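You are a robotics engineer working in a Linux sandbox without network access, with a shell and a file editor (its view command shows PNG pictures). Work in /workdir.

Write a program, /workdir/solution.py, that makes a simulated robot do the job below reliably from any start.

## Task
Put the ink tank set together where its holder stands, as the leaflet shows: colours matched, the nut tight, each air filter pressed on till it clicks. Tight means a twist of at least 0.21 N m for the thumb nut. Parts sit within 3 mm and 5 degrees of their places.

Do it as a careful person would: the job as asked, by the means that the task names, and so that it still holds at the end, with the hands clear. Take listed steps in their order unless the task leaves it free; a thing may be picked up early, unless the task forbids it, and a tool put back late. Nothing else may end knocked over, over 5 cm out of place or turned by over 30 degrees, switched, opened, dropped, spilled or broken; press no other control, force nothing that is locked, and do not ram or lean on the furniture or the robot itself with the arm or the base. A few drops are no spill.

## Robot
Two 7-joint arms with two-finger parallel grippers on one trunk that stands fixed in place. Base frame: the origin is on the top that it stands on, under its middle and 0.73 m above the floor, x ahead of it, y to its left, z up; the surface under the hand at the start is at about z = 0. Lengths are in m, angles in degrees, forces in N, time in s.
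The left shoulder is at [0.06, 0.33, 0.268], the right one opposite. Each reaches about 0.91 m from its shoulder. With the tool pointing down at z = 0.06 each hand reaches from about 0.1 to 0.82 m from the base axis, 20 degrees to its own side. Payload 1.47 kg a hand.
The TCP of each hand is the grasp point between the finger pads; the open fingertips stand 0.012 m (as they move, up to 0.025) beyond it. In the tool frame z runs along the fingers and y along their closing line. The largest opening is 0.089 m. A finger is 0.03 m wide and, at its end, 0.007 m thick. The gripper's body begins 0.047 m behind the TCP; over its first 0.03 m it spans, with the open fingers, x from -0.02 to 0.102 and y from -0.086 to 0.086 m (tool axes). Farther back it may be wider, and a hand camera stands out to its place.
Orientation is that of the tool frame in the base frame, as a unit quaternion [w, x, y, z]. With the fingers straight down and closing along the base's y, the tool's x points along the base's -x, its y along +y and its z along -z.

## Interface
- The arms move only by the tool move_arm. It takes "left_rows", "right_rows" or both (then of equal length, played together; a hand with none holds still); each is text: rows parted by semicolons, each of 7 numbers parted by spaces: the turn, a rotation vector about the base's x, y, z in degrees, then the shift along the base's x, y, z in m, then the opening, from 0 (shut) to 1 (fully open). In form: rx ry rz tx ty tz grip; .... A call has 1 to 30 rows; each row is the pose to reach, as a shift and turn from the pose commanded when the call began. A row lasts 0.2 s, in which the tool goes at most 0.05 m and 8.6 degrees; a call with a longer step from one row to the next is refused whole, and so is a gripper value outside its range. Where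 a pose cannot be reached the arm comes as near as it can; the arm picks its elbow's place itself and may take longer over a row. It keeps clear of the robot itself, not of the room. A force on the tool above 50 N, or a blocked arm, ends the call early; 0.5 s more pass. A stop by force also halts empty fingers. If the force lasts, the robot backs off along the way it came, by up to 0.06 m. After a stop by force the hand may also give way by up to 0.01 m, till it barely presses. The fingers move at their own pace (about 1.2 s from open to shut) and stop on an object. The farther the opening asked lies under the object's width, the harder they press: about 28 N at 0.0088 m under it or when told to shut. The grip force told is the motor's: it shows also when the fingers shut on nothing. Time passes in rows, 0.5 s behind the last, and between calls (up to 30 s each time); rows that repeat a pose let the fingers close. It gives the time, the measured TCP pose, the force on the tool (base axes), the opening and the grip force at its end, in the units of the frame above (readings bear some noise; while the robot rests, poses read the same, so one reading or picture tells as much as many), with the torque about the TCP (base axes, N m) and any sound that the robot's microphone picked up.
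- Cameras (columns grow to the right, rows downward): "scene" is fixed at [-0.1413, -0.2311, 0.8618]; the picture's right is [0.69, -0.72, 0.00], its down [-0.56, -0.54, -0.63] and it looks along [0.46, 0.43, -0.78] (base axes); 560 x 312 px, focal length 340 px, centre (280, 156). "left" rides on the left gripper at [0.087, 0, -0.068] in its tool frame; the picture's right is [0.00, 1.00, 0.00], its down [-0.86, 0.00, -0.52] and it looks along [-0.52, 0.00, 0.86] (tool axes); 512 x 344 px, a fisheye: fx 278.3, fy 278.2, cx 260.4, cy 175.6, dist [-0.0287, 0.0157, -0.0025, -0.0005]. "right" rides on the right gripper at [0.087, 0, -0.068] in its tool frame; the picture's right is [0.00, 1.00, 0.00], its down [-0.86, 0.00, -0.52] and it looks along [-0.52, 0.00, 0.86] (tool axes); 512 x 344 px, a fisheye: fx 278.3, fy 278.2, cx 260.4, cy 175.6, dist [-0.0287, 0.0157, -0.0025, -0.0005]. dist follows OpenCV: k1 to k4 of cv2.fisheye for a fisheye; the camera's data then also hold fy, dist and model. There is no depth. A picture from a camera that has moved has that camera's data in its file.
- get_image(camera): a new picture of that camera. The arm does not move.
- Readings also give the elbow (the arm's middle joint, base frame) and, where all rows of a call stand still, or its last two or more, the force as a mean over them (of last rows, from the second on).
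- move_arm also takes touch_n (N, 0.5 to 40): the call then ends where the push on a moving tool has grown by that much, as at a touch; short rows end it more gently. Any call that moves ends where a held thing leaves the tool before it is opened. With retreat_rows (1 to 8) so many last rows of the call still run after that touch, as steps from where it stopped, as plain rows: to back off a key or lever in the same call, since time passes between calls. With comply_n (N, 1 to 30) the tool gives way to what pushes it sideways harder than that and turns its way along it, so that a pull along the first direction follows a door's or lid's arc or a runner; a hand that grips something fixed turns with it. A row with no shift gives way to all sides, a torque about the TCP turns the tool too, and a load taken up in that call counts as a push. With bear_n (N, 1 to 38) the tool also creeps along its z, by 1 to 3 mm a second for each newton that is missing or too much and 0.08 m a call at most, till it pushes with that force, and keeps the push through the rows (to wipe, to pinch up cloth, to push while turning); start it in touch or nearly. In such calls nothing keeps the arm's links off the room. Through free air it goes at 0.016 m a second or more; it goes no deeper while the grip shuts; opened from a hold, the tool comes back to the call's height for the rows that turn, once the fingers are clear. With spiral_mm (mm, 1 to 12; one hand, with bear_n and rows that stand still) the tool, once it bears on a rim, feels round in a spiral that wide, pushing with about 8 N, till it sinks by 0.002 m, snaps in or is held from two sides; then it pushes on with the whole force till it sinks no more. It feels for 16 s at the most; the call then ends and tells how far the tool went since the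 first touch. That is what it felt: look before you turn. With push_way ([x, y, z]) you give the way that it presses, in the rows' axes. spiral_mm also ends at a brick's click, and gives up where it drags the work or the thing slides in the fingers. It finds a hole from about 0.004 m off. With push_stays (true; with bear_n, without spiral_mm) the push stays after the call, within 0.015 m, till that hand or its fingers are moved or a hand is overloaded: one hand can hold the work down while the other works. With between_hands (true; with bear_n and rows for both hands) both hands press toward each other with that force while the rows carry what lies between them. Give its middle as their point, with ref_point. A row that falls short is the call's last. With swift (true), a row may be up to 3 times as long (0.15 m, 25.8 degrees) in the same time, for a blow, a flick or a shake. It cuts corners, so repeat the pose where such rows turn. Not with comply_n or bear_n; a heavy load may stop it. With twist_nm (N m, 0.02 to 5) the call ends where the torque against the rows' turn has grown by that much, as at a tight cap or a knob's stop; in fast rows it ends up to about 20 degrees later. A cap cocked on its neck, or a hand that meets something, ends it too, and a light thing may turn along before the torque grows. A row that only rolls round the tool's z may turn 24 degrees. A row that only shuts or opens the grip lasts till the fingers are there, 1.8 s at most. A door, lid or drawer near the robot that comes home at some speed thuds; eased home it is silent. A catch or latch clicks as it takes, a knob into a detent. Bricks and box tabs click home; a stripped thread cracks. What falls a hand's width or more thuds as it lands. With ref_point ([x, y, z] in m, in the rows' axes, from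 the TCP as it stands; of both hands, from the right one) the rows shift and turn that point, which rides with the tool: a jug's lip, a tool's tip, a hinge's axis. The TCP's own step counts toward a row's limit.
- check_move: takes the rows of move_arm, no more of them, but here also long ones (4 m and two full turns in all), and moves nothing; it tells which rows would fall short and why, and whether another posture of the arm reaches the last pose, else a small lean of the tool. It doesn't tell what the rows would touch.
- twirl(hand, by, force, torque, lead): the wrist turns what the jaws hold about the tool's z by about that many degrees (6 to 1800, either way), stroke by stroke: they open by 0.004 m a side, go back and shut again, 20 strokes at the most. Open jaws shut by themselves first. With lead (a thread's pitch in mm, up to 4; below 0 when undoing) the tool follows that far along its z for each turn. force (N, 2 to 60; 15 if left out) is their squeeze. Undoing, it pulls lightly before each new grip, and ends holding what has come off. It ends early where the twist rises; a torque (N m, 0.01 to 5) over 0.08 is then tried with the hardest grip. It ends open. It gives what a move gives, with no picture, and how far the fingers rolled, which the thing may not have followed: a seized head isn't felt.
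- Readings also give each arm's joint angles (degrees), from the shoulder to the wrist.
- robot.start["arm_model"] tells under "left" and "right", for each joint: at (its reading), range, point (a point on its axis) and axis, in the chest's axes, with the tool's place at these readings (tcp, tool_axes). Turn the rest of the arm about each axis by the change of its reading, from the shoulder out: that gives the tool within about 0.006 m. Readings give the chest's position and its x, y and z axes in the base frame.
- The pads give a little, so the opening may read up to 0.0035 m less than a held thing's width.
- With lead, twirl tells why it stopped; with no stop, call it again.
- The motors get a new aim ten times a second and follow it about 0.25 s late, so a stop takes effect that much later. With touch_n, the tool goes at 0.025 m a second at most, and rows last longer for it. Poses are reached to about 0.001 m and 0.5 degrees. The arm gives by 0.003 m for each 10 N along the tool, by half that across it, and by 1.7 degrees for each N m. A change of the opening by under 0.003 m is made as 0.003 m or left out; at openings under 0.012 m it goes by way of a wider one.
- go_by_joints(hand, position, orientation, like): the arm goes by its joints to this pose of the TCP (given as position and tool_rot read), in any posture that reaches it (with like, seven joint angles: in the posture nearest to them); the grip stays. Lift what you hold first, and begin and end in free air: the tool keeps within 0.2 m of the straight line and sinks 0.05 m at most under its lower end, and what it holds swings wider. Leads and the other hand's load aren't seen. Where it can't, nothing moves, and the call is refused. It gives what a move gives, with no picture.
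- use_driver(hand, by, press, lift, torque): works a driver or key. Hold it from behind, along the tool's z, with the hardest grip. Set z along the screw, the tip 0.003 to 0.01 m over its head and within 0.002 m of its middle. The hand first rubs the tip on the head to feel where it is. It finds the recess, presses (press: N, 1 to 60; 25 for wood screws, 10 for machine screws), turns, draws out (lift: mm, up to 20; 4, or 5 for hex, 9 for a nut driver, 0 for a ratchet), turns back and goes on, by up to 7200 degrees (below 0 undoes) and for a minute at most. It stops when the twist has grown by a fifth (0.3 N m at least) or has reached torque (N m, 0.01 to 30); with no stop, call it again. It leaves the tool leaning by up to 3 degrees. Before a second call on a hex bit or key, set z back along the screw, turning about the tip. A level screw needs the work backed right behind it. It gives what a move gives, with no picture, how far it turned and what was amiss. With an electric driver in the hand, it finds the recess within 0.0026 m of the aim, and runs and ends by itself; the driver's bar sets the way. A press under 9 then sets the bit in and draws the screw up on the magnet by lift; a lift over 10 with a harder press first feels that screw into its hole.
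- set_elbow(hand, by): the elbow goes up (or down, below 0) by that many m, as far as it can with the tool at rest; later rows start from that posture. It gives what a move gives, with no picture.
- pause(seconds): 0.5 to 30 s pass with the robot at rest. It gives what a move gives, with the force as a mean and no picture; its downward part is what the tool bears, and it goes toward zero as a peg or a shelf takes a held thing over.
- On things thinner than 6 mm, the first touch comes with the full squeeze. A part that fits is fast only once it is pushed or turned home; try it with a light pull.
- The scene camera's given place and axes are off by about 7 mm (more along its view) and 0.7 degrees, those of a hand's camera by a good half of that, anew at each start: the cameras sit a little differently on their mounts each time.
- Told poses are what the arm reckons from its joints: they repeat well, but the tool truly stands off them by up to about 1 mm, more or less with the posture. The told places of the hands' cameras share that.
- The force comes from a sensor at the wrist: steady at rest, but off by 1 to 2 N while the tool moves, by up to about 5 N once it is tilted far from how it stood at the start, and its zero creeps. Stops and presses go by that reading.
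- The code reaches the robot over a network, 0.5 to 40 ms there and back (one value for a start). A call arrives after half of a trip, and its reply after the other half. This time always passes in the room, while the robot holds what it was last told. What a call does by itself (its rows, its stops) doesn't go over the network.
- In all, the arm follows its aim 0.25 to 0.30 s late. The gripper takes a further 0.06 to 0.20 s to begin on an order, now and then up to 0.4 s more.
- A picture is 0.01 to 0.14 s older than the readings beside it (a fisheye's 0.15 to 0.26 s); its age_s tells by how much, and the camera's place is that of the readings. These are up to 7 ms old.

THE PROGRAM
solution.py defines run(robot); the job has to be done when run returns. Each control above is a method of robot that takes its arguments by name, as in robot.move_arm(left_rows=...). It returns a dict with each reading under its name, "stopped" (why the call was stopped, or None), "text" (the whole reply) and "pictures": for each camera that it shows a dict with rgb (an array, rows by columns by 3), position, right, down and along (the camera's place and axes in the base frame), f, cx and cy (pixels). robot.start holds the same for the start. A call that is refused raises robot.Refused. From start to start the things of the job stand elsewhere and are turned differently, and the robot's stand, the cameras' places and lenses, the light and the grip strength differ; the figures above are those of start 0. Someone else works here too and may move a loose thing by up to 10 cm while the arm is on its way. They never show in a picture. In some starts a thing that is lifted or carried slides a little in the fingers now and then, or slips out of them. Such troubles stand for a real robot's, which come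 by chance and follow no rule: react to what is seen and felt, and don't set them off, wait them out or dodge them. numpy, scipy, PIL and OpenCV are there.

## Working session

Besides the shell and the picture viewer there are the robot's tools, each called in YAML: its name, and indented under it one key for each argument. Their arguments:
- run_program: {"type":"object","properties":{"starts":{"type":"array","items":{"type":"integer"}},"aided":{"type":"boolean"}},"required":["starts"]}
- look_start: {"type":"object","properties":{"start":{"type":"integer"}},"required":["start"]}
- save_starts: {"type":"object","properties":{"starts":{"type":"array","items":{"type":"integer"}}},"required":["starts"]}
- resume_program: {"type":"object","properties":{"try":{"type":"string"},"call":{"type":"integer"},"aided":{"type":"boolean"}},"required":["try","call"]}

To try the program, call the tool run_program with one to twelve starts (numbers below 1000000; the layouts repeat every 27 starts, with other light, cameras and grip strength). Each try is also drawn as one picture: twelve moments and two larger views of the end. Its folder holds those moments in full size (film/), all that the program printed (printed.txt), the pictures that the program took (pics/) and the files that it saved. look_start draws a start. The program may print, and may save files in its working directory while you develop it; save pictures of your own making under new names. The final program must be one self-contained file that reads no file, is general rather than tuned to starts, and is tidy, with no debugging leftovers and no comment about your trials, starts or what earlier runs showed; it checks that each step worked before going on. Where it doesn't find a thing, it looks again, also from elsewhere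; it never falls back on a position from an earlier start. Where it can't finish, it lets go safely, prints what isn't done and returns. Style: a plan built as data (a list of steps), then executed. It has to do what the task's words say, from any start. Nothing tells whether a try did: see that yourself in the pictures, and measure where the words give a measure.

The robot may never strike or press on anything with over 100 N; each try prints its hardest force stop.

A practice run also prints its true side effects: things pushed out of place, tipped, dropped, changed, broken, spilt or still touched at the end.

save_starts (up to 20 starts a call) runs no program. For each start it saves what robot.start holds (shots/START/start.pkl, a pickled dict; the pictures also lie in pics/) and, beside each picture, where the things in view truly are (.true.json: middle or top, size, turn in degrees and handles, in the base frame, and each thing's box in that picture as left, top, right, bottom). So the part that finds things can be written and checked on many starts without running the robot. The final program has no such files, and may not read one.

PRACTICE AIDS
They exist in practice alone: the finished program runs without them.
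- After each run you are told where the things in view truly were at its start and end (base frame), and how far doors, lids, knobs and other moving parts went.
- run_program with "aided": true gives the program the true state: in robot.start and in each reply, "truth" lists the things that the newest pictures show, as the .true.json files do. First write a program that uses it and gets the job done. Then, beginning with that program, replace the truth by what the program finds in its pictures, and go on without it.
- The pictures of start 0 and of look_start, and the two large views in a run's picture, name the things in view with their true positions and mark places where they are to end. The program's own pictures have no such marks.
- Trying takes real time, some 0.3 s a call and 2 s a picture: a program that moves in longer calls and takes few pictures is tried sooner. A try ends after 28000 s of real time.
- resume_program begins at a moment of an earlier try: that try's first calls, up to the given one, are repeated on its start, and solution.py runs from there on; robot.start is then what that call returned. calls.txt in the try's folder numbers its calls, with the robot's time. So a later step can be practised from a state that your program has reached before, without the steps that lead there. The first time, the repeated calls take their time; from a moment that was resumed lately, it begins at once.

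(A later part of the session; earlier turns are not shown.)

```bash
cd /workdir; ls dev; cat dev/mk.sh; cat dev/p8_arm.py
```

```text
base.py
cl.py
colstat.py
core.py
crop.py
devlib.py
dims.py
e1.py
e2.py
e3.py
e4.py
ed.py
errs.pkl
errs2.pkl
exp_self.py
falls.py
final_026.py
final_031.py
fitdims.py
fitdims2.py
fitdims3.py
ins.py
mk.sh
mosaic.py
mv.py
nolog.py
p0_head.py
p1_kin.py
p2_shapes.py
p3_parts.py
p4_vision.py
p5_find.py
p6_plan.py
p7_things.py
p8_arm.py
p9_job.py
pl.py
pv.py
replay.py
selfc.py
selfc2.py
selfc3.py
show.py
slips.py
sm.py
st.py
t_cal.py
t_dbg.py
t_drop.py
t_false.py
t_find.py
t_hand.py
t_lost.py
t_near.py
t_near2.py
t_plan.py
t_seed.py
t_seed2.py
tail.py
tail_drop.py
tail_resume.py
tail_resume2.py
tail_right.py
tf.sh
tp.sh
tr.py
x1.py
x2.py
x3.py
cd /workdir/dev; cat p[0-9]*.py > core.py
if [ -n "$1" ]; then cat core.py $1 > ../solution.py; fi


# ---------------------------------------------------------------- an arm at work

class Trouble(Exception):
    """A try at a step went wrong; astray are the things that have to be found anew."""

    def __init__(self, why, *astray):
        super().__init__(why)
        self.astray = astray


class Hopeless(Trouble):
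    """Trying again wouldn't help."""


class Arm:
    """One arm's controls, with what it last read and what it holds."""

    def __init__(self, robot, hand, room):
        self.robot, self.hand, self.room = robot, hand, room
        self.body = Body(robot.start, hand, room)
        self.lens = Lens(robot.start["pictures"][hand])
        self.calibrated = False
        self.load = self.held = self.width = None  # the part in the fingers, its pose there and its width
        self.goal = np.eye(4)  # the pose that it last set out for
        self.heard = ""
        self.read(robot.start)
        self.grip = self.opening

    def read(self, reply):
        w, *xyz = reply[f"{self.hand}_tool_rot"]
        self.tool = pose(Rotation.from_quat([*xyz, w]).as_matrix(), reply[f"{self.hand}_position"])
        self.joints = np.array(reply[f"{self.hand}_joint angles"])
        self.force = np.array(reply[f"{self.hand}_ft_force"])
        self.opening = reply[f"{self.hand}_opening"]
        self.stopped = reply.get("stopped")
        self.heard += str(reply.get("heard") or "")

    def call(self, control, **arguments):
        reply = getattr(self.robot, control)(**arguments)
        self.read(reply)
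        if self.load and self.opening < self.width - 0.005:
            thing = self.load
            self.unload()
            raise Trouble(f"the {thing.name} slipped out of the fingers", thing)
        return reply

    def expect_free_way(self):
        """A move that should have met nothing must not have been stopped."""
        if self.stopped:
            why = self.stopped
            self.call("pause", seconds=1.0)
            raise self.give_up(f"the {self.hand} arm was stopped: {why}")

    def rows(self, steps, **options):
        """Play steps, each a turn and a shift from the commanded pose."""
        text = ";".join(" ".join(f"{v:.5f}" for v in (*step, min(1.0, self.grip / WIDEST))) for step in steps)
        self.call("move_arm", **{f"{self.hand}_rows": text}, **options)

    def step(self, by):
        self.rows([(0, 0, 0, *by)] * 3)

    def toward(self, target, pace, **options):
        spin = Rotation.from_matrix(target[:3, :3] @ self.tool[:3, :3].T).as_rotvec(degrees=True)
        way = target[:3, 3] - self.tool[:3, 3]
        count = min(30, math.ceil(max(np.linalg.norm(way) / pace, np.linalg.norm(spin) / 6, 1)))
        self.rows(np.outer(np.arange(1, count + 1) / count, [*spin, *way]), **options)

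    def give_up(self, why, *astray):
        """The trouble to raise where the goal can't be got to; it won't be chosen again."""
        self.body.refused.append(self.goal)
        return Trouble(why, *astray)

    def expect_at(self, target):
        if not np.less(gap(self.tool, target), (0.004, 3)).all():
            raise self.give_up(f"the {self.hand} arm fell short")

    def go(self, target):
        """Go straight to a pose through free air."""
        self.toward(target, 0.02)
        self.expect_free_way()
        self.expect_at(target)

    def creep(self, target, touch=5.0):
        """Go straight toward a pose till something is touched; tell how far off that was."""
        self.toward(target, 0.004, touch_n=touch)
        if not self.stopped:
            self.expect_at(target)
        return gap(self.tool, target)[0]

        self.grip = opening
        self.rows([np.zeros(6)])

    def balls(self):
        hand = hand_balls(self.opening)
        return np.vstack([hand, raised(self.load.shape.outline(self.held), 0.0)]) if self.load else hand

    def rise(self):
        target = aloft(self.tool, self.balls())
        if gap(self.tool, target)[0] > 0.003:
            self.go(target)

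    def swing(self, joints, splits=2):
        tool = self.body.chain.forward(joints)[0][0]
        *xyz, w = Rotation.from_matrix(tool[:3, :3]).as_quat().tolist()
        try:
            self.call("go_by_joints", hand=self.hand, position=tool[:3, 3].tolist(), orientation=[w, *xyz],
                      like=joints.tolist())
        except self.robot.Refused as refusal:
            if not splits:
                raise self.give_up(f"the {self.hand} arm can't get there: {refusal}") from refusal
            self.swing((self.joints + joints) / 2, splits - 1)
            self.swing(joints, splits - 1)
        self.expect_free_way()

    def travel(self, target):
        """Rise, and cross over to where the way to the target leaves the cruising height."""
        self.rise()
        self.goal = target
        route = self.body.route(self.joints, target, self.balls(), self.room.obstacles())
        if route is None:
            raise self.give_up(f"the {self.hand} arm has no free way")
        for joints in route:
            self.swing(joints)

    def look(self):
        self.call("pause", seconds=0.5)
        view = View(self.robot.get_image(camera=self.hand)["pictures"][self.hand], self.lens, self.tool, self.opening)
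        if self.load:
            self.held = inv(self.tool) @ find_load(view, self.load.shape, self.tool @ self.held)
            view.riders.append((self.load.shape, self.tool @ self.held))
        return view

    def look_at(self, target, side, slant, distance):
        """A view of the target from about there, in a list that is empty if the arm can't get there."""
        tool = self.body.vantage(target, side, slant, distance, self.balls(), self.room.obstacles())
        if tool is None:
            return []
        try:
            self.travel(tool)
        except Trouble as trouble:
            if trouble.astray:
                raise
            return []
        return [self.look()]

    def take_up(self, thing, held, width):
        """Shut the fingers on a part and make sure that it is between them."""
        self.set_grip(0.0)
        if abs(self.opening - width + 0.0005) > 0.003:
            raise Trouble(f"the fingers didn't shut on the {thing.name}", thing)
        self.load, self.held, self.width = thing, held, width
        self.room.things.remove(thing)

    def unload(self):
        """The part has left the fingers: it is taken to rest under where it was."""
        thing, at = self.load, self.tool @ self.held
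        xy = apply(at, thing.shape.middle)[:2]
        thing.at = thing.rested(at[:3, :3], xy, self.room.level(xy, thing))
        self.room.things.append(thing)
        self.load = None

    def release(self):
        if self.load:
            self.unload()
        self.set_grip(self.opening + 2 * GAP)

    def relax(self, tare):
        """Give way till the tool hardly presses on anything."""
        for _ in range(6):
            push = self.force - tare
            if np.linalg.norm(push) < 2.5:
                break
            self.step(0.0004 * push)

    def feel_for_hole(self, reach_mm, tare):
        self.rows([np.zeros(6)] * 4, bear_n=9, spiral_mm=reach_mm)
        self.relax(tare)

    def press_till_click(self):
        """Press down in small steps that give way sideways, so that the push stays straight; then ease off."""
        self.step(np.zeros(3))
        tare, start, way = self.force, self.tool[:3, 3], np.zeros(3)
        self.heard = ""
        for _ in range(20):
            push = self.force - tare
            if "snap" in self.heard or push[2] > 40 or self.stopped:
                break
            by = np.r_[(0.0003 * push + 0.4 * (start - self.tool[:3, 3]))[:2], -0.002]
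            self.step(by)
            way += by
        if not self.stopped:
            self.step(-way)
        self.relax(tare)
        return "snap" in self.heard

    def twirl(self, turns):
        """Screw what is between the fingers on or off; tell how many turns that came to."""
        options = {"torque": NUT_TORQUE, "force": 20} if turns > 0 else {"force": 40}
        reply = self.call("twirl", hand=self.hand, by=360 * turns, lead=math.copysign(1000 * PITCH, turns), **options)
        self.grip = self.opening
        return reply["fingers rolled"] / 360

    def resists_twist(self, torque):
        """Grip what is between the fingers and try to turn it on."""
        self.set_grip(0.0)
        self.rows(np.outer(np.arange(1, 29) * 0.25, [*self.tool[:3, 2], 0, 0, 0]), twist_nm=torque)
        resists = "torque" in (self.stopped or "")
        self.release()
        return resists
```

```bash
cd /workdir; cat dev/p6_plan.py; grep -n "class Room" -A95 dev/p5_find.py
```

```text
# ---------------------------------------------------------------- the robot's body, and where it has room

WIDEST = 0.0888
GAP = 0.006  # between each pad and a part before the grip shuts
CRUISE = 0.15  # the hand and its load travel above everything on the table
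FAR = 0.05  # clearances beyond this all count the same
DROP = 0.004  # how far a part that is put down may be let fall where the fingers have no room
DRAG = 0.03  # how far a cornered part is drawn at a time
BEST_MERIT = 10.0  # of a pose with the fingers straight down and room all round
CAMERA = np.array([0.087, 0.0, -0.068])
LINK_RADII = np.array([0.062, 0.062, 0.058, 0.058, 0.058, 0.07, 0.056, 0.05, 0.05, 0.05, 0.052, 0.045])


def hand_balls(opening):
    """The gripper and its camera, as rows of x, y, z and radius in the tool frame."""
    tip, half = finger_reach(opening), opening / 2
    balls = [(*CAMERA, 0.022), (0.062, 0, -0.094, 0.013), (-0.044, 0, -0.093, 0.021), (-0.044, 0, -0.11, 0.021),
             (0, 0, -0.068, 0.024), (0, 0, -0.14, 0.046), (0, 0, -0.175, 0.042), (0, 0, -0.21, 0.042),
             (0, 0, -0.25, 0.048)]
    for s in (-1, 1):
        balls += [(x, s * (half + y), tip - up, 0) for x in (-0.015, -0.005, 0.005, 0.015)
                  for up, thick in ((0, 0.007), (0.01, 0.013), (0.022, 0.013), (0.036, 0.014)) for y in (0, thick)]
        balls += [(0, s * (half + 0.012), tip - 0.052, 0.013), (0, s * (0.036 + 0.85 * half), tip - 0.076, 0.014),
                  (0, s * 0.032, -0.07, 0.026), (0, s * 0.02, -0.105, 0.036),
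                  (0.021, s * 0.048, -0.047, 0), (-0.021, s * 0.048, -0.047, 0)]
    return np.array(balls)


def bulky(balls):
    return balls[balls[:, 3] > 0]


def link_centres(points, axes):
    shoulder, upper, elbow, wrist = (points[:, j] for j in (1, 2, 3, 4))
    return np.stack([shoulder - 0.045 * axes[:, 1], shoulder + 0.045 * axes[:, 1],
                     *(shoulder + s * (upper - shoulder) for s in (0.25, 0.5, 0.75)), elbow,
                     *(elbow + s * (wrist - elbow) for s in (0.2, 0.4, 0.6, 0.8, 1.0)),
                     wrist + 0.08 * axes[:, 5]], 1)


def carried(tools, balls):
    """The balls' centres for each tool pose."""
    return balls[:, :3] @ tools[:, :3, :3].transpose(0, 2, 1) + tools[:, None, :3, 3]


def clearance(centres, radii, obstacles):
    """For each row of balls, its least distance from the (shape, pose) obstacles."""
    least = np.full(centres.shape[:2], FAR)
    low, high = centres.min((0, 1), initial=9.0), centres.max((0, 1), initial=-9.0)
    for shape, at in obstacles:
        middle, reach = apply(at, shape.middle), shape.radius + FAR + radii
        if np.linalg.norm(middle - np.clip(middle, low, high)) < reach.max():
            near = np.square(centres - middle).sum(-1) < reach ** 2
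            distance = shape.distance(apply(inv(at), centres[near])) - np.broadcast_to(radii, near.shape)[near]
            least[near] = np.minimum(least[near], distance)
    return least.min(1)


def spacing(centres, radii, others, other_radii):
    """For each row, the least distance between two sets of balls."""
    between = np.linalg.norm(centres[:, :, None] - others[:, None], axis=-1)
    return (between - radii[:, None] - other_radii).min((1, 2), initial=FAR)


def way_out(tools):
    """The direction in which a hand comes to a place and leaves it: between its own axis and straight up."""
    way, closing = Z - tools[..., :3, 2], tools[..., :3, 1]
    return unit(way - (way * closing).sum(-1, keepdims=True) * closing)


def backed(tools, distance):
    out = np.array(tools)
    out[..., :3, 3] += distance * way_out(out)
    return out


def look_pose(target, side, slant, distance):
    """The tool pose whose camera sees the target clear of the fingers, at that slant from the vertical."""
    aim = 21.0
    tool = tool_down(target, side, aim - slant)
    return tool @ shift(*-(CAMERA + distance * turn(Y, -aim) @ Z))


def aloft(tool, balls):
    """The pose on the way out of this one where the hand and its load are at cruising height."""
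    lowest = (apply(tool, balls[:, :3])[:, 2] - balls[:, 3]).min()
    return backed(tool, max(0.0, CRUISE - lowest) / way_out(tool)[2])


class Body:
    """One arm's reach and bulk."""

    def __init__(self, start, hand, room):
        self.chain, self.room = Chain(start, hand), room
        self.parking = self.outstretched(70.0 if hand == "left" else -40.0)
        self.neighbour = np.zeros((0, 4))  # the other arm's balls
        self.refused = []  # tool poses that turned out not to work

    def outstretched(self, side):
        return tool_down(raised(self.chain.shoulder[:2], 0.3) + 0.35 * turn(Z, side) @ X, side)

    def balls(self, joints):
        """The whole arm as the other arm has to shun it."""
        tools, points, axes = self.chain.forward(joints)
        hand = bulky(hand_balls(WIDEST))
        return np.vstack([np.c_[link_centres(points, axes)[0], LINK_RADII + 0.02],
                          np.c_[carried(tools, hand)[0], hand[:, 3] + 0.02]])

    def room_at(self, joints, hand, obstacles):
        """For rows of joint angles: the clearance from the obstacles, that from the robot, and the lowest point."""
        tools, points, axes = self.chain.forward(joints)
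        links = link_centres(points, axes)
        balls = carried(tools, hand)
        centres, radii = np.concatenate([links[:, 2:], balls], 1), np.r_[LINK_RADII[2:], hand[:, 3]]
        own = np.min([clearance(centres, radii, self.room.mast), clearance(balls, hand[:, 3], self.room.barred),
                      spacing(balls, hand[:, 3], links[:, :4], LINK_RADII[:4]),
                      spacing(links[:, -1:], LINK_RADII[-1:], links[:, :2], LINK_RADII[:2]),
                      spacing(centres, radii, self.neighbour[None, :, :3], self.neighbour[:, 3])], 0)
        return clearance(centres, radii, obstacles), own, (centres[..., 2] - radii).min(1)

    def ease(self, tools, hand, obstacles, lifts=(0.0,)):
        """How easily the arm takes these poses and the ways out of them (-inf where it can't)."""
        merit, joints = np.full(len(tools), 9.0), None
        for lift in lifts:
            joints, reached = self.chain.inverse(backed(tools, lift), joints)
            things, own, lowest = self.room_at(joints, bulky(hand), obstacles)
            here = 1.5 * ramp(own, 0, 0.04) + ramp(things, 0, 0.02) + ramp(self.chain.play(joints), 0, 15)
            free = reached & (own > 0.003) & (things > 0.002) & (lowest > 0)
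            merit = np.minimum(merit, np.where(free, here, -np.inf))
        for bad in self.refused:
            near = np.linalg.norm(tools[:, :3, 3] - bad[:3, 3], axis=1) < 0.02
            merit[near & (np.einsum("nij,ij->n", tools[:, :3, :3], bad[:3, :3]) > 2.85)] = -np.inf
        return merit

    def appraise(self, tools, width, obstacles, lifted=None):
        """How good poses are for taking or leaving a part (-inf where they won't do); lifted are its points."""
        shape, tools = tools.shape[:-2], tools.reshape(-1, 4, 4)
        merit = np.where(tools[:, 2, 2] < -0.3, 1.5 * -tools[:, 2, 2], -np.inf)
        wide, shut = hand_balls(width + 2 * GAP), hand_balls(width)
        things, ground = np.full((2, len(tools)), FAR)

        def probe(least, balls, lift, solids, limit):
            live = np.flatnonzero(np.isfinite(merit))
            centres = carried(backed(tools[live], lift), balls)
            least[live] = np.minimum(least[live], clearance(centres, balls[:, 3], solids))
            merit[least < limit] = -np.inf

        for balls in shut, wide:
            probe(ground, balls, 0, self.room.ground, 0.0004)
        for lift in 0, 0.012, 0.03, 0.06, 0.1:
            probe(things, wide, lift, obstacles + self.room.barred + self.room.mast, 0.002)
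        merit += 3 * ramp(things, 0, 0.012) + 2 * ramp(ground, 0, 0.003)
        live = np.flatnonzero(np.isfinite(merit))
        if len(live):
            merit[live] += self.ease(tools[live], wide, obstacles, (0.0, 0.09, 0.18))
            for lift in () if lifted is None else (0.015, 0.04, 0.08):
                points = lifted + lift * way_out(tools[live])[:, None]
                merit[live[clearance(points, np.zeros(len(lifted)), obstacles + self.room.robot) < -0.002]] = -np.inf
        return merit.reshape(shape)

    def vantage(self, target, side, slant, distance, hand, obstacles):
        """The pose nearest to the one wished for from which the camera sees the target, or None."""
        changes = np.array(list(product(range(-60, 61, 15), range(-30, 21, 10), (0, 0.03, 0.06, 0.1, 0.15))))
        tools = np.array([look_pose(target, side + a, slant + b, distance + c) for a, b, c in changes])
        merit = self.ease(tools, hand, obstacles) - np.abs(changes) @ (0.015, 0.03, 12)
        merit[(carried(tools, hand)[..., 2] - hand[:, 3]).min(1) < CRUISE] = -np.inf
        eyes = tools[:, :3, :3] @ CAMERA + tools[:, :3, 3]
        sight = target + np.linspace(0.15, 0.9, 16)[:, None] * (eyes - target)[:, None]
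        merit += 3 * ramp(clearance(sight, np.zeros(16), obstacles + self.room.robot), 0, 0.015)
        return tools[merit.argmax()] if np.isfinite(merit.max()) else None

    def route(self, joints, tool, hand, obstacles):
        """Postures that lead from these joints through free air to cruising height over the tool pose, or None."""
        (goal,), (reached,) = self.chain.inverse(aloft(tool, hand), self.chain.inverse(tool)[0])
        ends = np.array([joints, goal])
        higher, there = self.chain.inverse(shift(z=0.08) @ self.chain.forward(ends)[0], ends)
        hubs = np.tile(self.chain.inverse(self.outstretched(0.0))[0], (2, 1))
        hubs[:, 0], hubs[:, 6] = 0.6 * ends[:, 0], ends[:, 6]
        best, most = None, 0.0
        for way in [], higher[there], hubs[:1], hubs[1:], hubs, [*higher[:1][there[:1]], *hubs, *higher[1:][there[1:]]]:
            path = [joints, *way, goal]
            samples = np.vstack([np.linspace(a, b, 30) for a, b in zip(path, path[1:])])
            things, own, lowest = self.room_at(samples, hand, obstacles)
            spare = min(things.min() - min(0.02, things[0], things[-1]), own.min() - min(0.02, own[0], own[-1]),
                        lowest.min() - min(CRUISE - 0.015, lowest[0]), 0.0)
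            merit = 0.012 + spare - 0.0005 * len(way)
            if reached and merit > most:
                best, most = path[1:], merit
        return best


# ---------------------------------------------------------------- choosing a grip

@dataclass
class Hold:
    """A way to have a part between the pads."""
    closing: np.ndarray  # the part's axis along which the fingers close
    width: float
    height: float  # of the point of the part that comes between the pads
    fits: bool = False  # whether the part can be fitted from this hold, with the fingers along its axis
    firmness: float = 0.0
    offset: float = 0.0  # of that point from the part's middle line, along its y

    def grips(self, shape, fitting):
        """The part's poses in the tool frame, and how firm each is."""
        swings = [0] if fitting else range(0, 360, 10)
        tools, firmness = [], []
        for swing, flip, depth, aside in product(swings, (1, -1), (0.006, 0.002), (0, -0.004, 0.004, -0.008, 0.008)):
            along, across = turn(self.closing, swing) @ (Y if self.closing[2] else -Z), flip * self.closing
            tools.append(pose(np.array([np.cross(across, along), across, along]).T, (0, self.offset, self.height))
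                         @ shift(aside, 0, depth - finger_reach(self.width)))
            firmness.append(self.firmness + 250 * (depth - 0.006) - 70 * abs(aside))
        tools, hand = np.array(tools), bulky(hand_balls(self.width + 2 * GAP))
        free = clearance(carried(tools, hand), hand[:, 3], [(shape, np.eye(4))]) > 0.003
        return inv(tools[free]), np.array(firmness)[free]


@dataclass
class Move:
    """How to take a part, and which of its axes points up where it is put down (None: it goes to its seat)."""
    merit: float
    width: float
    held: np.ndarray
    take: np.ndarray
    up: np.ndarray


def free_spots(body, thing):
    """A few places on the board with much room round them, well within reach."""
    room = body.room
    spots = lattice(room.board[1][:2, 3], 0.4, 0.02)
    spots = spots[room.inside_board(spots) > 0.015 + thing.shape.radius / 2]
    spare = clearance(raised(spots, 0.025)[:, None], np.array([FAR]), room.obstacles(thing) + room.robot) + FAR
    stretch = np.abs(np.linalg.norm(spots - body.chain.shoulder[:2], axis=1) - 0.38)
    merit = spare - 0.3 * np.maximum(stretch, 0.04) - 0.05 * np.linalg.norm(spots - thing.middle[:2], axis=1)
    merit[spare < thing.shape.radius * 0.8 + 0.01] = -np.inf
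    chosen = []
    while len(chosen) < 4 and np.isfinite(merit.max()):
        chosen.append(spots[merit.argmax()])
        merit[np.linalg.norm(spots - chosen[-1], axis=1) < 0.08] = -np.inf
    return chosen


def resting_places(body, thing, up):
    """Poses in which the part may be let go with that axis up, and their costs: some are a little over the board."""
    options = list(product((DROP, 0.0), free_spots(body, thing), attitudes(up)))
    places = [thing.rested(rot, spot, BOARD_TOP + drop) for drop, spot, rot in options]
    return np.reshape(places, (-1, 4, 4)), np.array([drop / DROP for drop, _, _ in options])


def best_move(body, thing, places, costs, up):
    """The best way for this arm to bring the part to one of the places, or None."""
    obstacles, lifted = body.room.obstacles(thing), thing.shape.outline(thing.at)
    best, most = None, -np.inf
    for hold in thing.holds:
        if len(places) and (hold.fits or up is not None):
            grips, firmness = hold.grips(thing.shape, up is None)
            balls = hand_balls(hold.width)
            leaving = places[0] @ inv(grips)
            spare = (carried(leaving, balls)[..., 2] - balls[:, 3]).min(1) - BOARD_TOP
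            usable = (spare > 0.0004) & (leaving[:, 2, 2] < -0.3)
            grips, outlook = grips[usable], (2 * ramp(spare, 0, 0.003) - 1.5 * leaving[:, 2, 2])[usable]
            takes = thing.twins(thing.at) @ inv(grips)[:, None]
            taking = body.appraise(takes, hold.width, obstacles, lifted) + firmness[usable, None]
            outlook += taking.max(1)
            for k in np.argsort(-outlook)[:min(8, np.isfinite(outlook).sum())]:
                merit = taking[k].max() + (body.appraise(places @ inv(grips[k]), hold.width, obstacles) - costs).max()
                if merit > most:
                    best, most = Move(taking[k].max(), hold.width, grips[k], takes[k, taking[k].argmax()], up), merit
    return best


def choose_move(bodies, thing, seat, detours=0):
    """The arm and the move that take the part to its seat (if any), or else to where it is easier to take from."""
    upright = thing.at[2, 2]
    aims = [(-3.0 * detours, None)] * (seat is not None) + [(3.5, Z if upright > 0.9 else turn(X, thing.rights) @ Z)]
    aims += [(4.0 if up[2] > upright + 0.5 else 11.0, up) for up in thing.ups if upright - 0.5 < up[2] < 0.1]
    options = sorted(((cost + 8.0 * k, k, up) for cost, up in aims for k in range(len(bodies))), key=lambda o: o[0])
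    best, most = None, -np.inf
    for cost, k, up in options:
        if most < BEST_MERIT - cost:
            places, costs = (thing.twins(seat), 0.0) if up is None else resting_places(bodies[k], thing, up)
            move = best_move(bodies[k], thing, places, costs, up)
            if move and move.merit - cost > most:
                best, most = (k, move), move.merit - cost
    return best


def choose_place(bodies, body, thing, held, width, ups, seat):
    """Where to put a part down, with the first of these axes up that can be, so that it can be got further; or None."""
    for up in ups:
        places, costs = resting_places(body, thing, up)
        merit = body.appraise(places @ inv(held), width, body.room.obstacles()) - costs
        places = places[np.argsort(-merit)[:np.isfinite(merit).sum()]]
        for place in places[:40:4]:
            at = thing.rested(place[:3, :3], apply(place, thing.shape.middle)[:2], BOARD_TOP)
            _, move = choose_move(bodies, replace(thing, at=at), seat) or (None, None)
            if move and (move.up is None or move.up[2] > up[2] + 0.5):
                return place
        if len(places):
            return places[0]
    return None


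def choose_drag(bodies, thing):
    """The arm, the pose of its shut fingertips on a cornered part and the way to draw that into the open; or None."""
    room = bodies[0].room
    obstacles, points = room.obstacles(thing), thing.shape.outline(thing.at)
    solids = obstacles + room.robot + ([room.board] if points[:, 2].min() < BOARD_TOP / 2 else [])
    ways = np.array([DRAG * turn(Z, side) @ X for side in range(0, 360, 15)])
    now, *later = (clearance(points + part * ways[:, None], np.zeros(len(points)), solids) for part in (0, 0.3, 0.6, 1))
    gains = np.where(np.min(later, 0) > np.minimum(now, 0.002) - 0.001, later[-1] - now, -np.inf)
    top = np.r_[thing.middle[:2], thing.at[2, 3] - min(solid.lowest(-thing.at[2, :3]) for solid in thing.shape.bulk)]
    for (k, body), j in product(enumerate(bodies), np.argsort(-gains)[:6]):
        tools = np.array([tool_down(top + ahead * ways[j], side, lean) @ shift(z=-finger_reach(0.0))
                          for ahead, side, lean in product((0, 0.25), range(0, 360, 15), (0, -12, 12, -25, 25))])
        merit = body.appraise(np.array([tools, shift(*ways[j]) @ tools]), 0.0, obstacles).min(0)
        if gains[j] > 0.003 and np.isfinite(merit.max()):
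            return k, tools[(merit - 15 * tools[:, 2, 2]).argmax()], ways[j]
    return None
73:class Room:
74-    """What is known to be where. Fixtures are (shape, pose) pairs."""
75-
76-    def __init__(self, shoulders, things):
77-        foot = Shape([rod(0, 0, 0.13, (0, 0.04), HIDDEN), rod(0, 0, 0.098, (0, 0.17), HIDDEN)])
78-        zone = Shape([rod(0, 0, wide, (0, top), HIDDEN) for wide, top in ((0.152, 0.06), (0.144, 0.12), (0.13, 0.17))])
79-        clamp = Shape([rod(0, 0, 0.102, (0, 0.09), HIDDEN),
80-                       box((-0.12, 0.071), around(0, 0.058), (0.085, 0.108), HIDDEN)])
81-        pole = Shape([rod(0, 0, 0.045, (0, 0.8), HIDDEN)])
82-        self.mast = [(clamp, np.eye(4)), (pole, pose(turn(Y, -14), (-0.007, 0, 0.1)))]
83-        self.robot = [(foot, shift(*shoulder[:2])) for shoulder in shoulders] + self.mast
84-        self.barred = [(zone, shift(*shoulder[:2])) for shoulder in shoulders]  # where the robot lets no hand go
85-        self.ground = [(Shape([box((-1, 1), (-1, 1), (-0.1, 0), WHITE)]), np.eye(4))]  # what fingertips have to shun
86-        self.board = None
87-        self.fixtures = {}
88-        self.things = things  # the holder, and the parts that stand loose
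89-
90-    def obstacles(self, *but):
91-        return [*self.fixtures.values(), *((t.shape, t.at) for t in self.things if t.at is not None and t not in but)]
92-
93-    def others(self, *but):
94-        return self.robot + self.obstacles(*but)
95-
96-    def inside_board(self, xy):
97-        """How far points lie inside the board's edge."""
98-        shape, at = self.board
99-        return (shape.high[:2] - np.abs(apply(inv(at), raised(np.asarray(xy), 0.0))[..., :2])).min(-1)
100-
101-    def level(self, xy, thing):
102-        """The height of what the thing would rest on at these points: the table, the board or the holder."""
103-        level, holder = BOARD_TOP * (self.inside_board(xy) > 0), self.things[0]
104-        if thing is not holder and holder.at is not None:
105-            local = apply(inv(holder.at), raised(np.asarray(xy), 0.0))[..., :2]
106-            for solid in holder.shape.bulk:
107-                over = (np.abs(local - solid.middle[:2]) < solid.half[:2]).all(-1) & (not solid.round)
108-                level = np.maximum(level, over * (holder.at[2, 3] + solid.high[2]))
109-        return level
110-
111-    def find_board(self, views):
112-        """Find the blue board, and with it the leaflet and the wall behind it."""
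113-        step = 0.002
114-        grid = np.stack(np.meshgrid(*[np.arange(a - 0.05, b + 0.05, step) for a, b in AREA.T]), -1)
115-        points = raised(grid.reshape(-1, 2), BOARD_TOP)
116-        blue, seen = np.zeros((2, len(points)))
117-        for view in views:
118-            uv = view.project(points)
119-            shown = view.lens.shows(uv) & (sample(view.backdrop(self.robot)[0], uv, cv2.INTER_NEAREST) != HIDDEN)
120-            weight = shown / np.linalg.norm(points - view.camera[:3, 3], axis=1) ** 3
121-            blue += weight * sample(view.like[BOARD], uv)
122-            seen += weight
123-        mask = np.uint8(blue > 0.5 * seen).reshape(grid.shape[:2])
124-        mask = cv2.morphologyEx(mask, cv2.MORPH_OPEN, np.ones((9, 9)))
125-        count, labels, stats, _ = cv2.connectedComponentsWithStats(mask)
126-        if count < 2:
127-            return False
128-        outline = cv2.boxPoints(cv2.minAreaRect(np.float32(grid[labels == 1 + stats[1:, 4].argmax()])))
129-        sides = sorted([outline[1] - outline[0], outline[2] - outline[1]], key=np.linalg.norm)
130-        middle = outline.mean(0)
131-        at = pose(turn(Z, heading(sides[0] * np.sign(sides[0] @ middle))), (*middle, 0))
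132-        half = np.linalg.norm(sides, axis=1) / 2
133-        local = apply(inv(at), points)[:, :2]
134-        edges = np.zeros((2, 2))
135-        for k, end in np.ndindex(2, 2):
136-            out = (2 * end - 1) * local[:, k] - half[k]
137-            strip = (np.abs(out) < 0.02) & (np.abs(local[:, 1 - k]) < half[1 - k] - 0.02) & (seen > 0)
138-            rings = np.int32((out[strip] + 0.02) / step)
139-            share = np.bincount(rings, blue[strip] / seen[strip], 20) / np.maximum(np.bincount(rings, None, 20), 1)
140-            edges[k, end] = (2 * end - 1) * (half[k] - 0.02 + step * ramp(share / share.max(), 0.3, 0.7).sum())
141-        at = at @ shift(*edges.mean(1))
142-        xs, ys = edges - edges.mean(1, keepdims=True)
143-        self.board = Shape([box(xs, ys, (-0.01, BOARD_TOP - FILM), HOLLOW),
144-                            box(xs, ys, around(BOARD_TOP, FILM), BOARD)]), at
145-        self.ground[1:] = [(Shape([box(xs + [-0.002, 0.002], ys + [-0.002, 0.002], (-0.1, BOARD_TOP), BOARD)]), at)]
146-        leaflet = Shape([box((0, 0.04), around(0, 0.54), (-0.04, 0.34), HIDDEN),
147-                         box(around(0, FILM), around(0, 0.54), (0, 0.02), WHITE)])
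148-        self.fixtures["leaflet"] = leaflet, at @ pose(turn(Y, 35), (xs[1] + 0.012, 0, 0))
149-        self.fixtures["wall"] = Shape([box((0, 0.1), around(0, 2.0), (0, 1.0), HIDDEN)]), at @ shift(xs[1] + 0.21)
150-        return True
151-
152-    def place(self, thing, at):
153-        """Note where a thing has been seen; the leaflet can only be behind it."""
154-        thing.at = at
155-        shape, leaning = self.fixtures["leaflet"]
156-        self.fixtures["leaflet"] = shape, leaning @ shift(max(0.0, overlap(thing.shape.outline(at), shape, leaning)))
157-
158-    def odds(self, thing, at):
159-        """How far a part's pose is to be believed, by the room that is left for it; loose things may have moved."""
160-        holder, leaflet = self.things[0], self.fixtures["leaflet"]
161-        if thing is holder:
162-            return 1.0
163-        points, xy = thing.shape.outline(at), apply(at, thing.shape.middle)[:2]
164-        fast = [*self.robot, self.ground[0], self.board]
165-        fast += [(solid, holder.at) for solid in holder.shape.bulk[1:] if not solid.round]
166-        loose = [one for one in self.obstacles(thing, holder) if one is not leaflet]
167-        if (math.dist(xy, np.clip(xy, *TABLE)) > 0.005 or overlap(points, *leaflet) > 0.009
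168-                or any(overlap(points, *one) > 0.005 for one in fast)):
```

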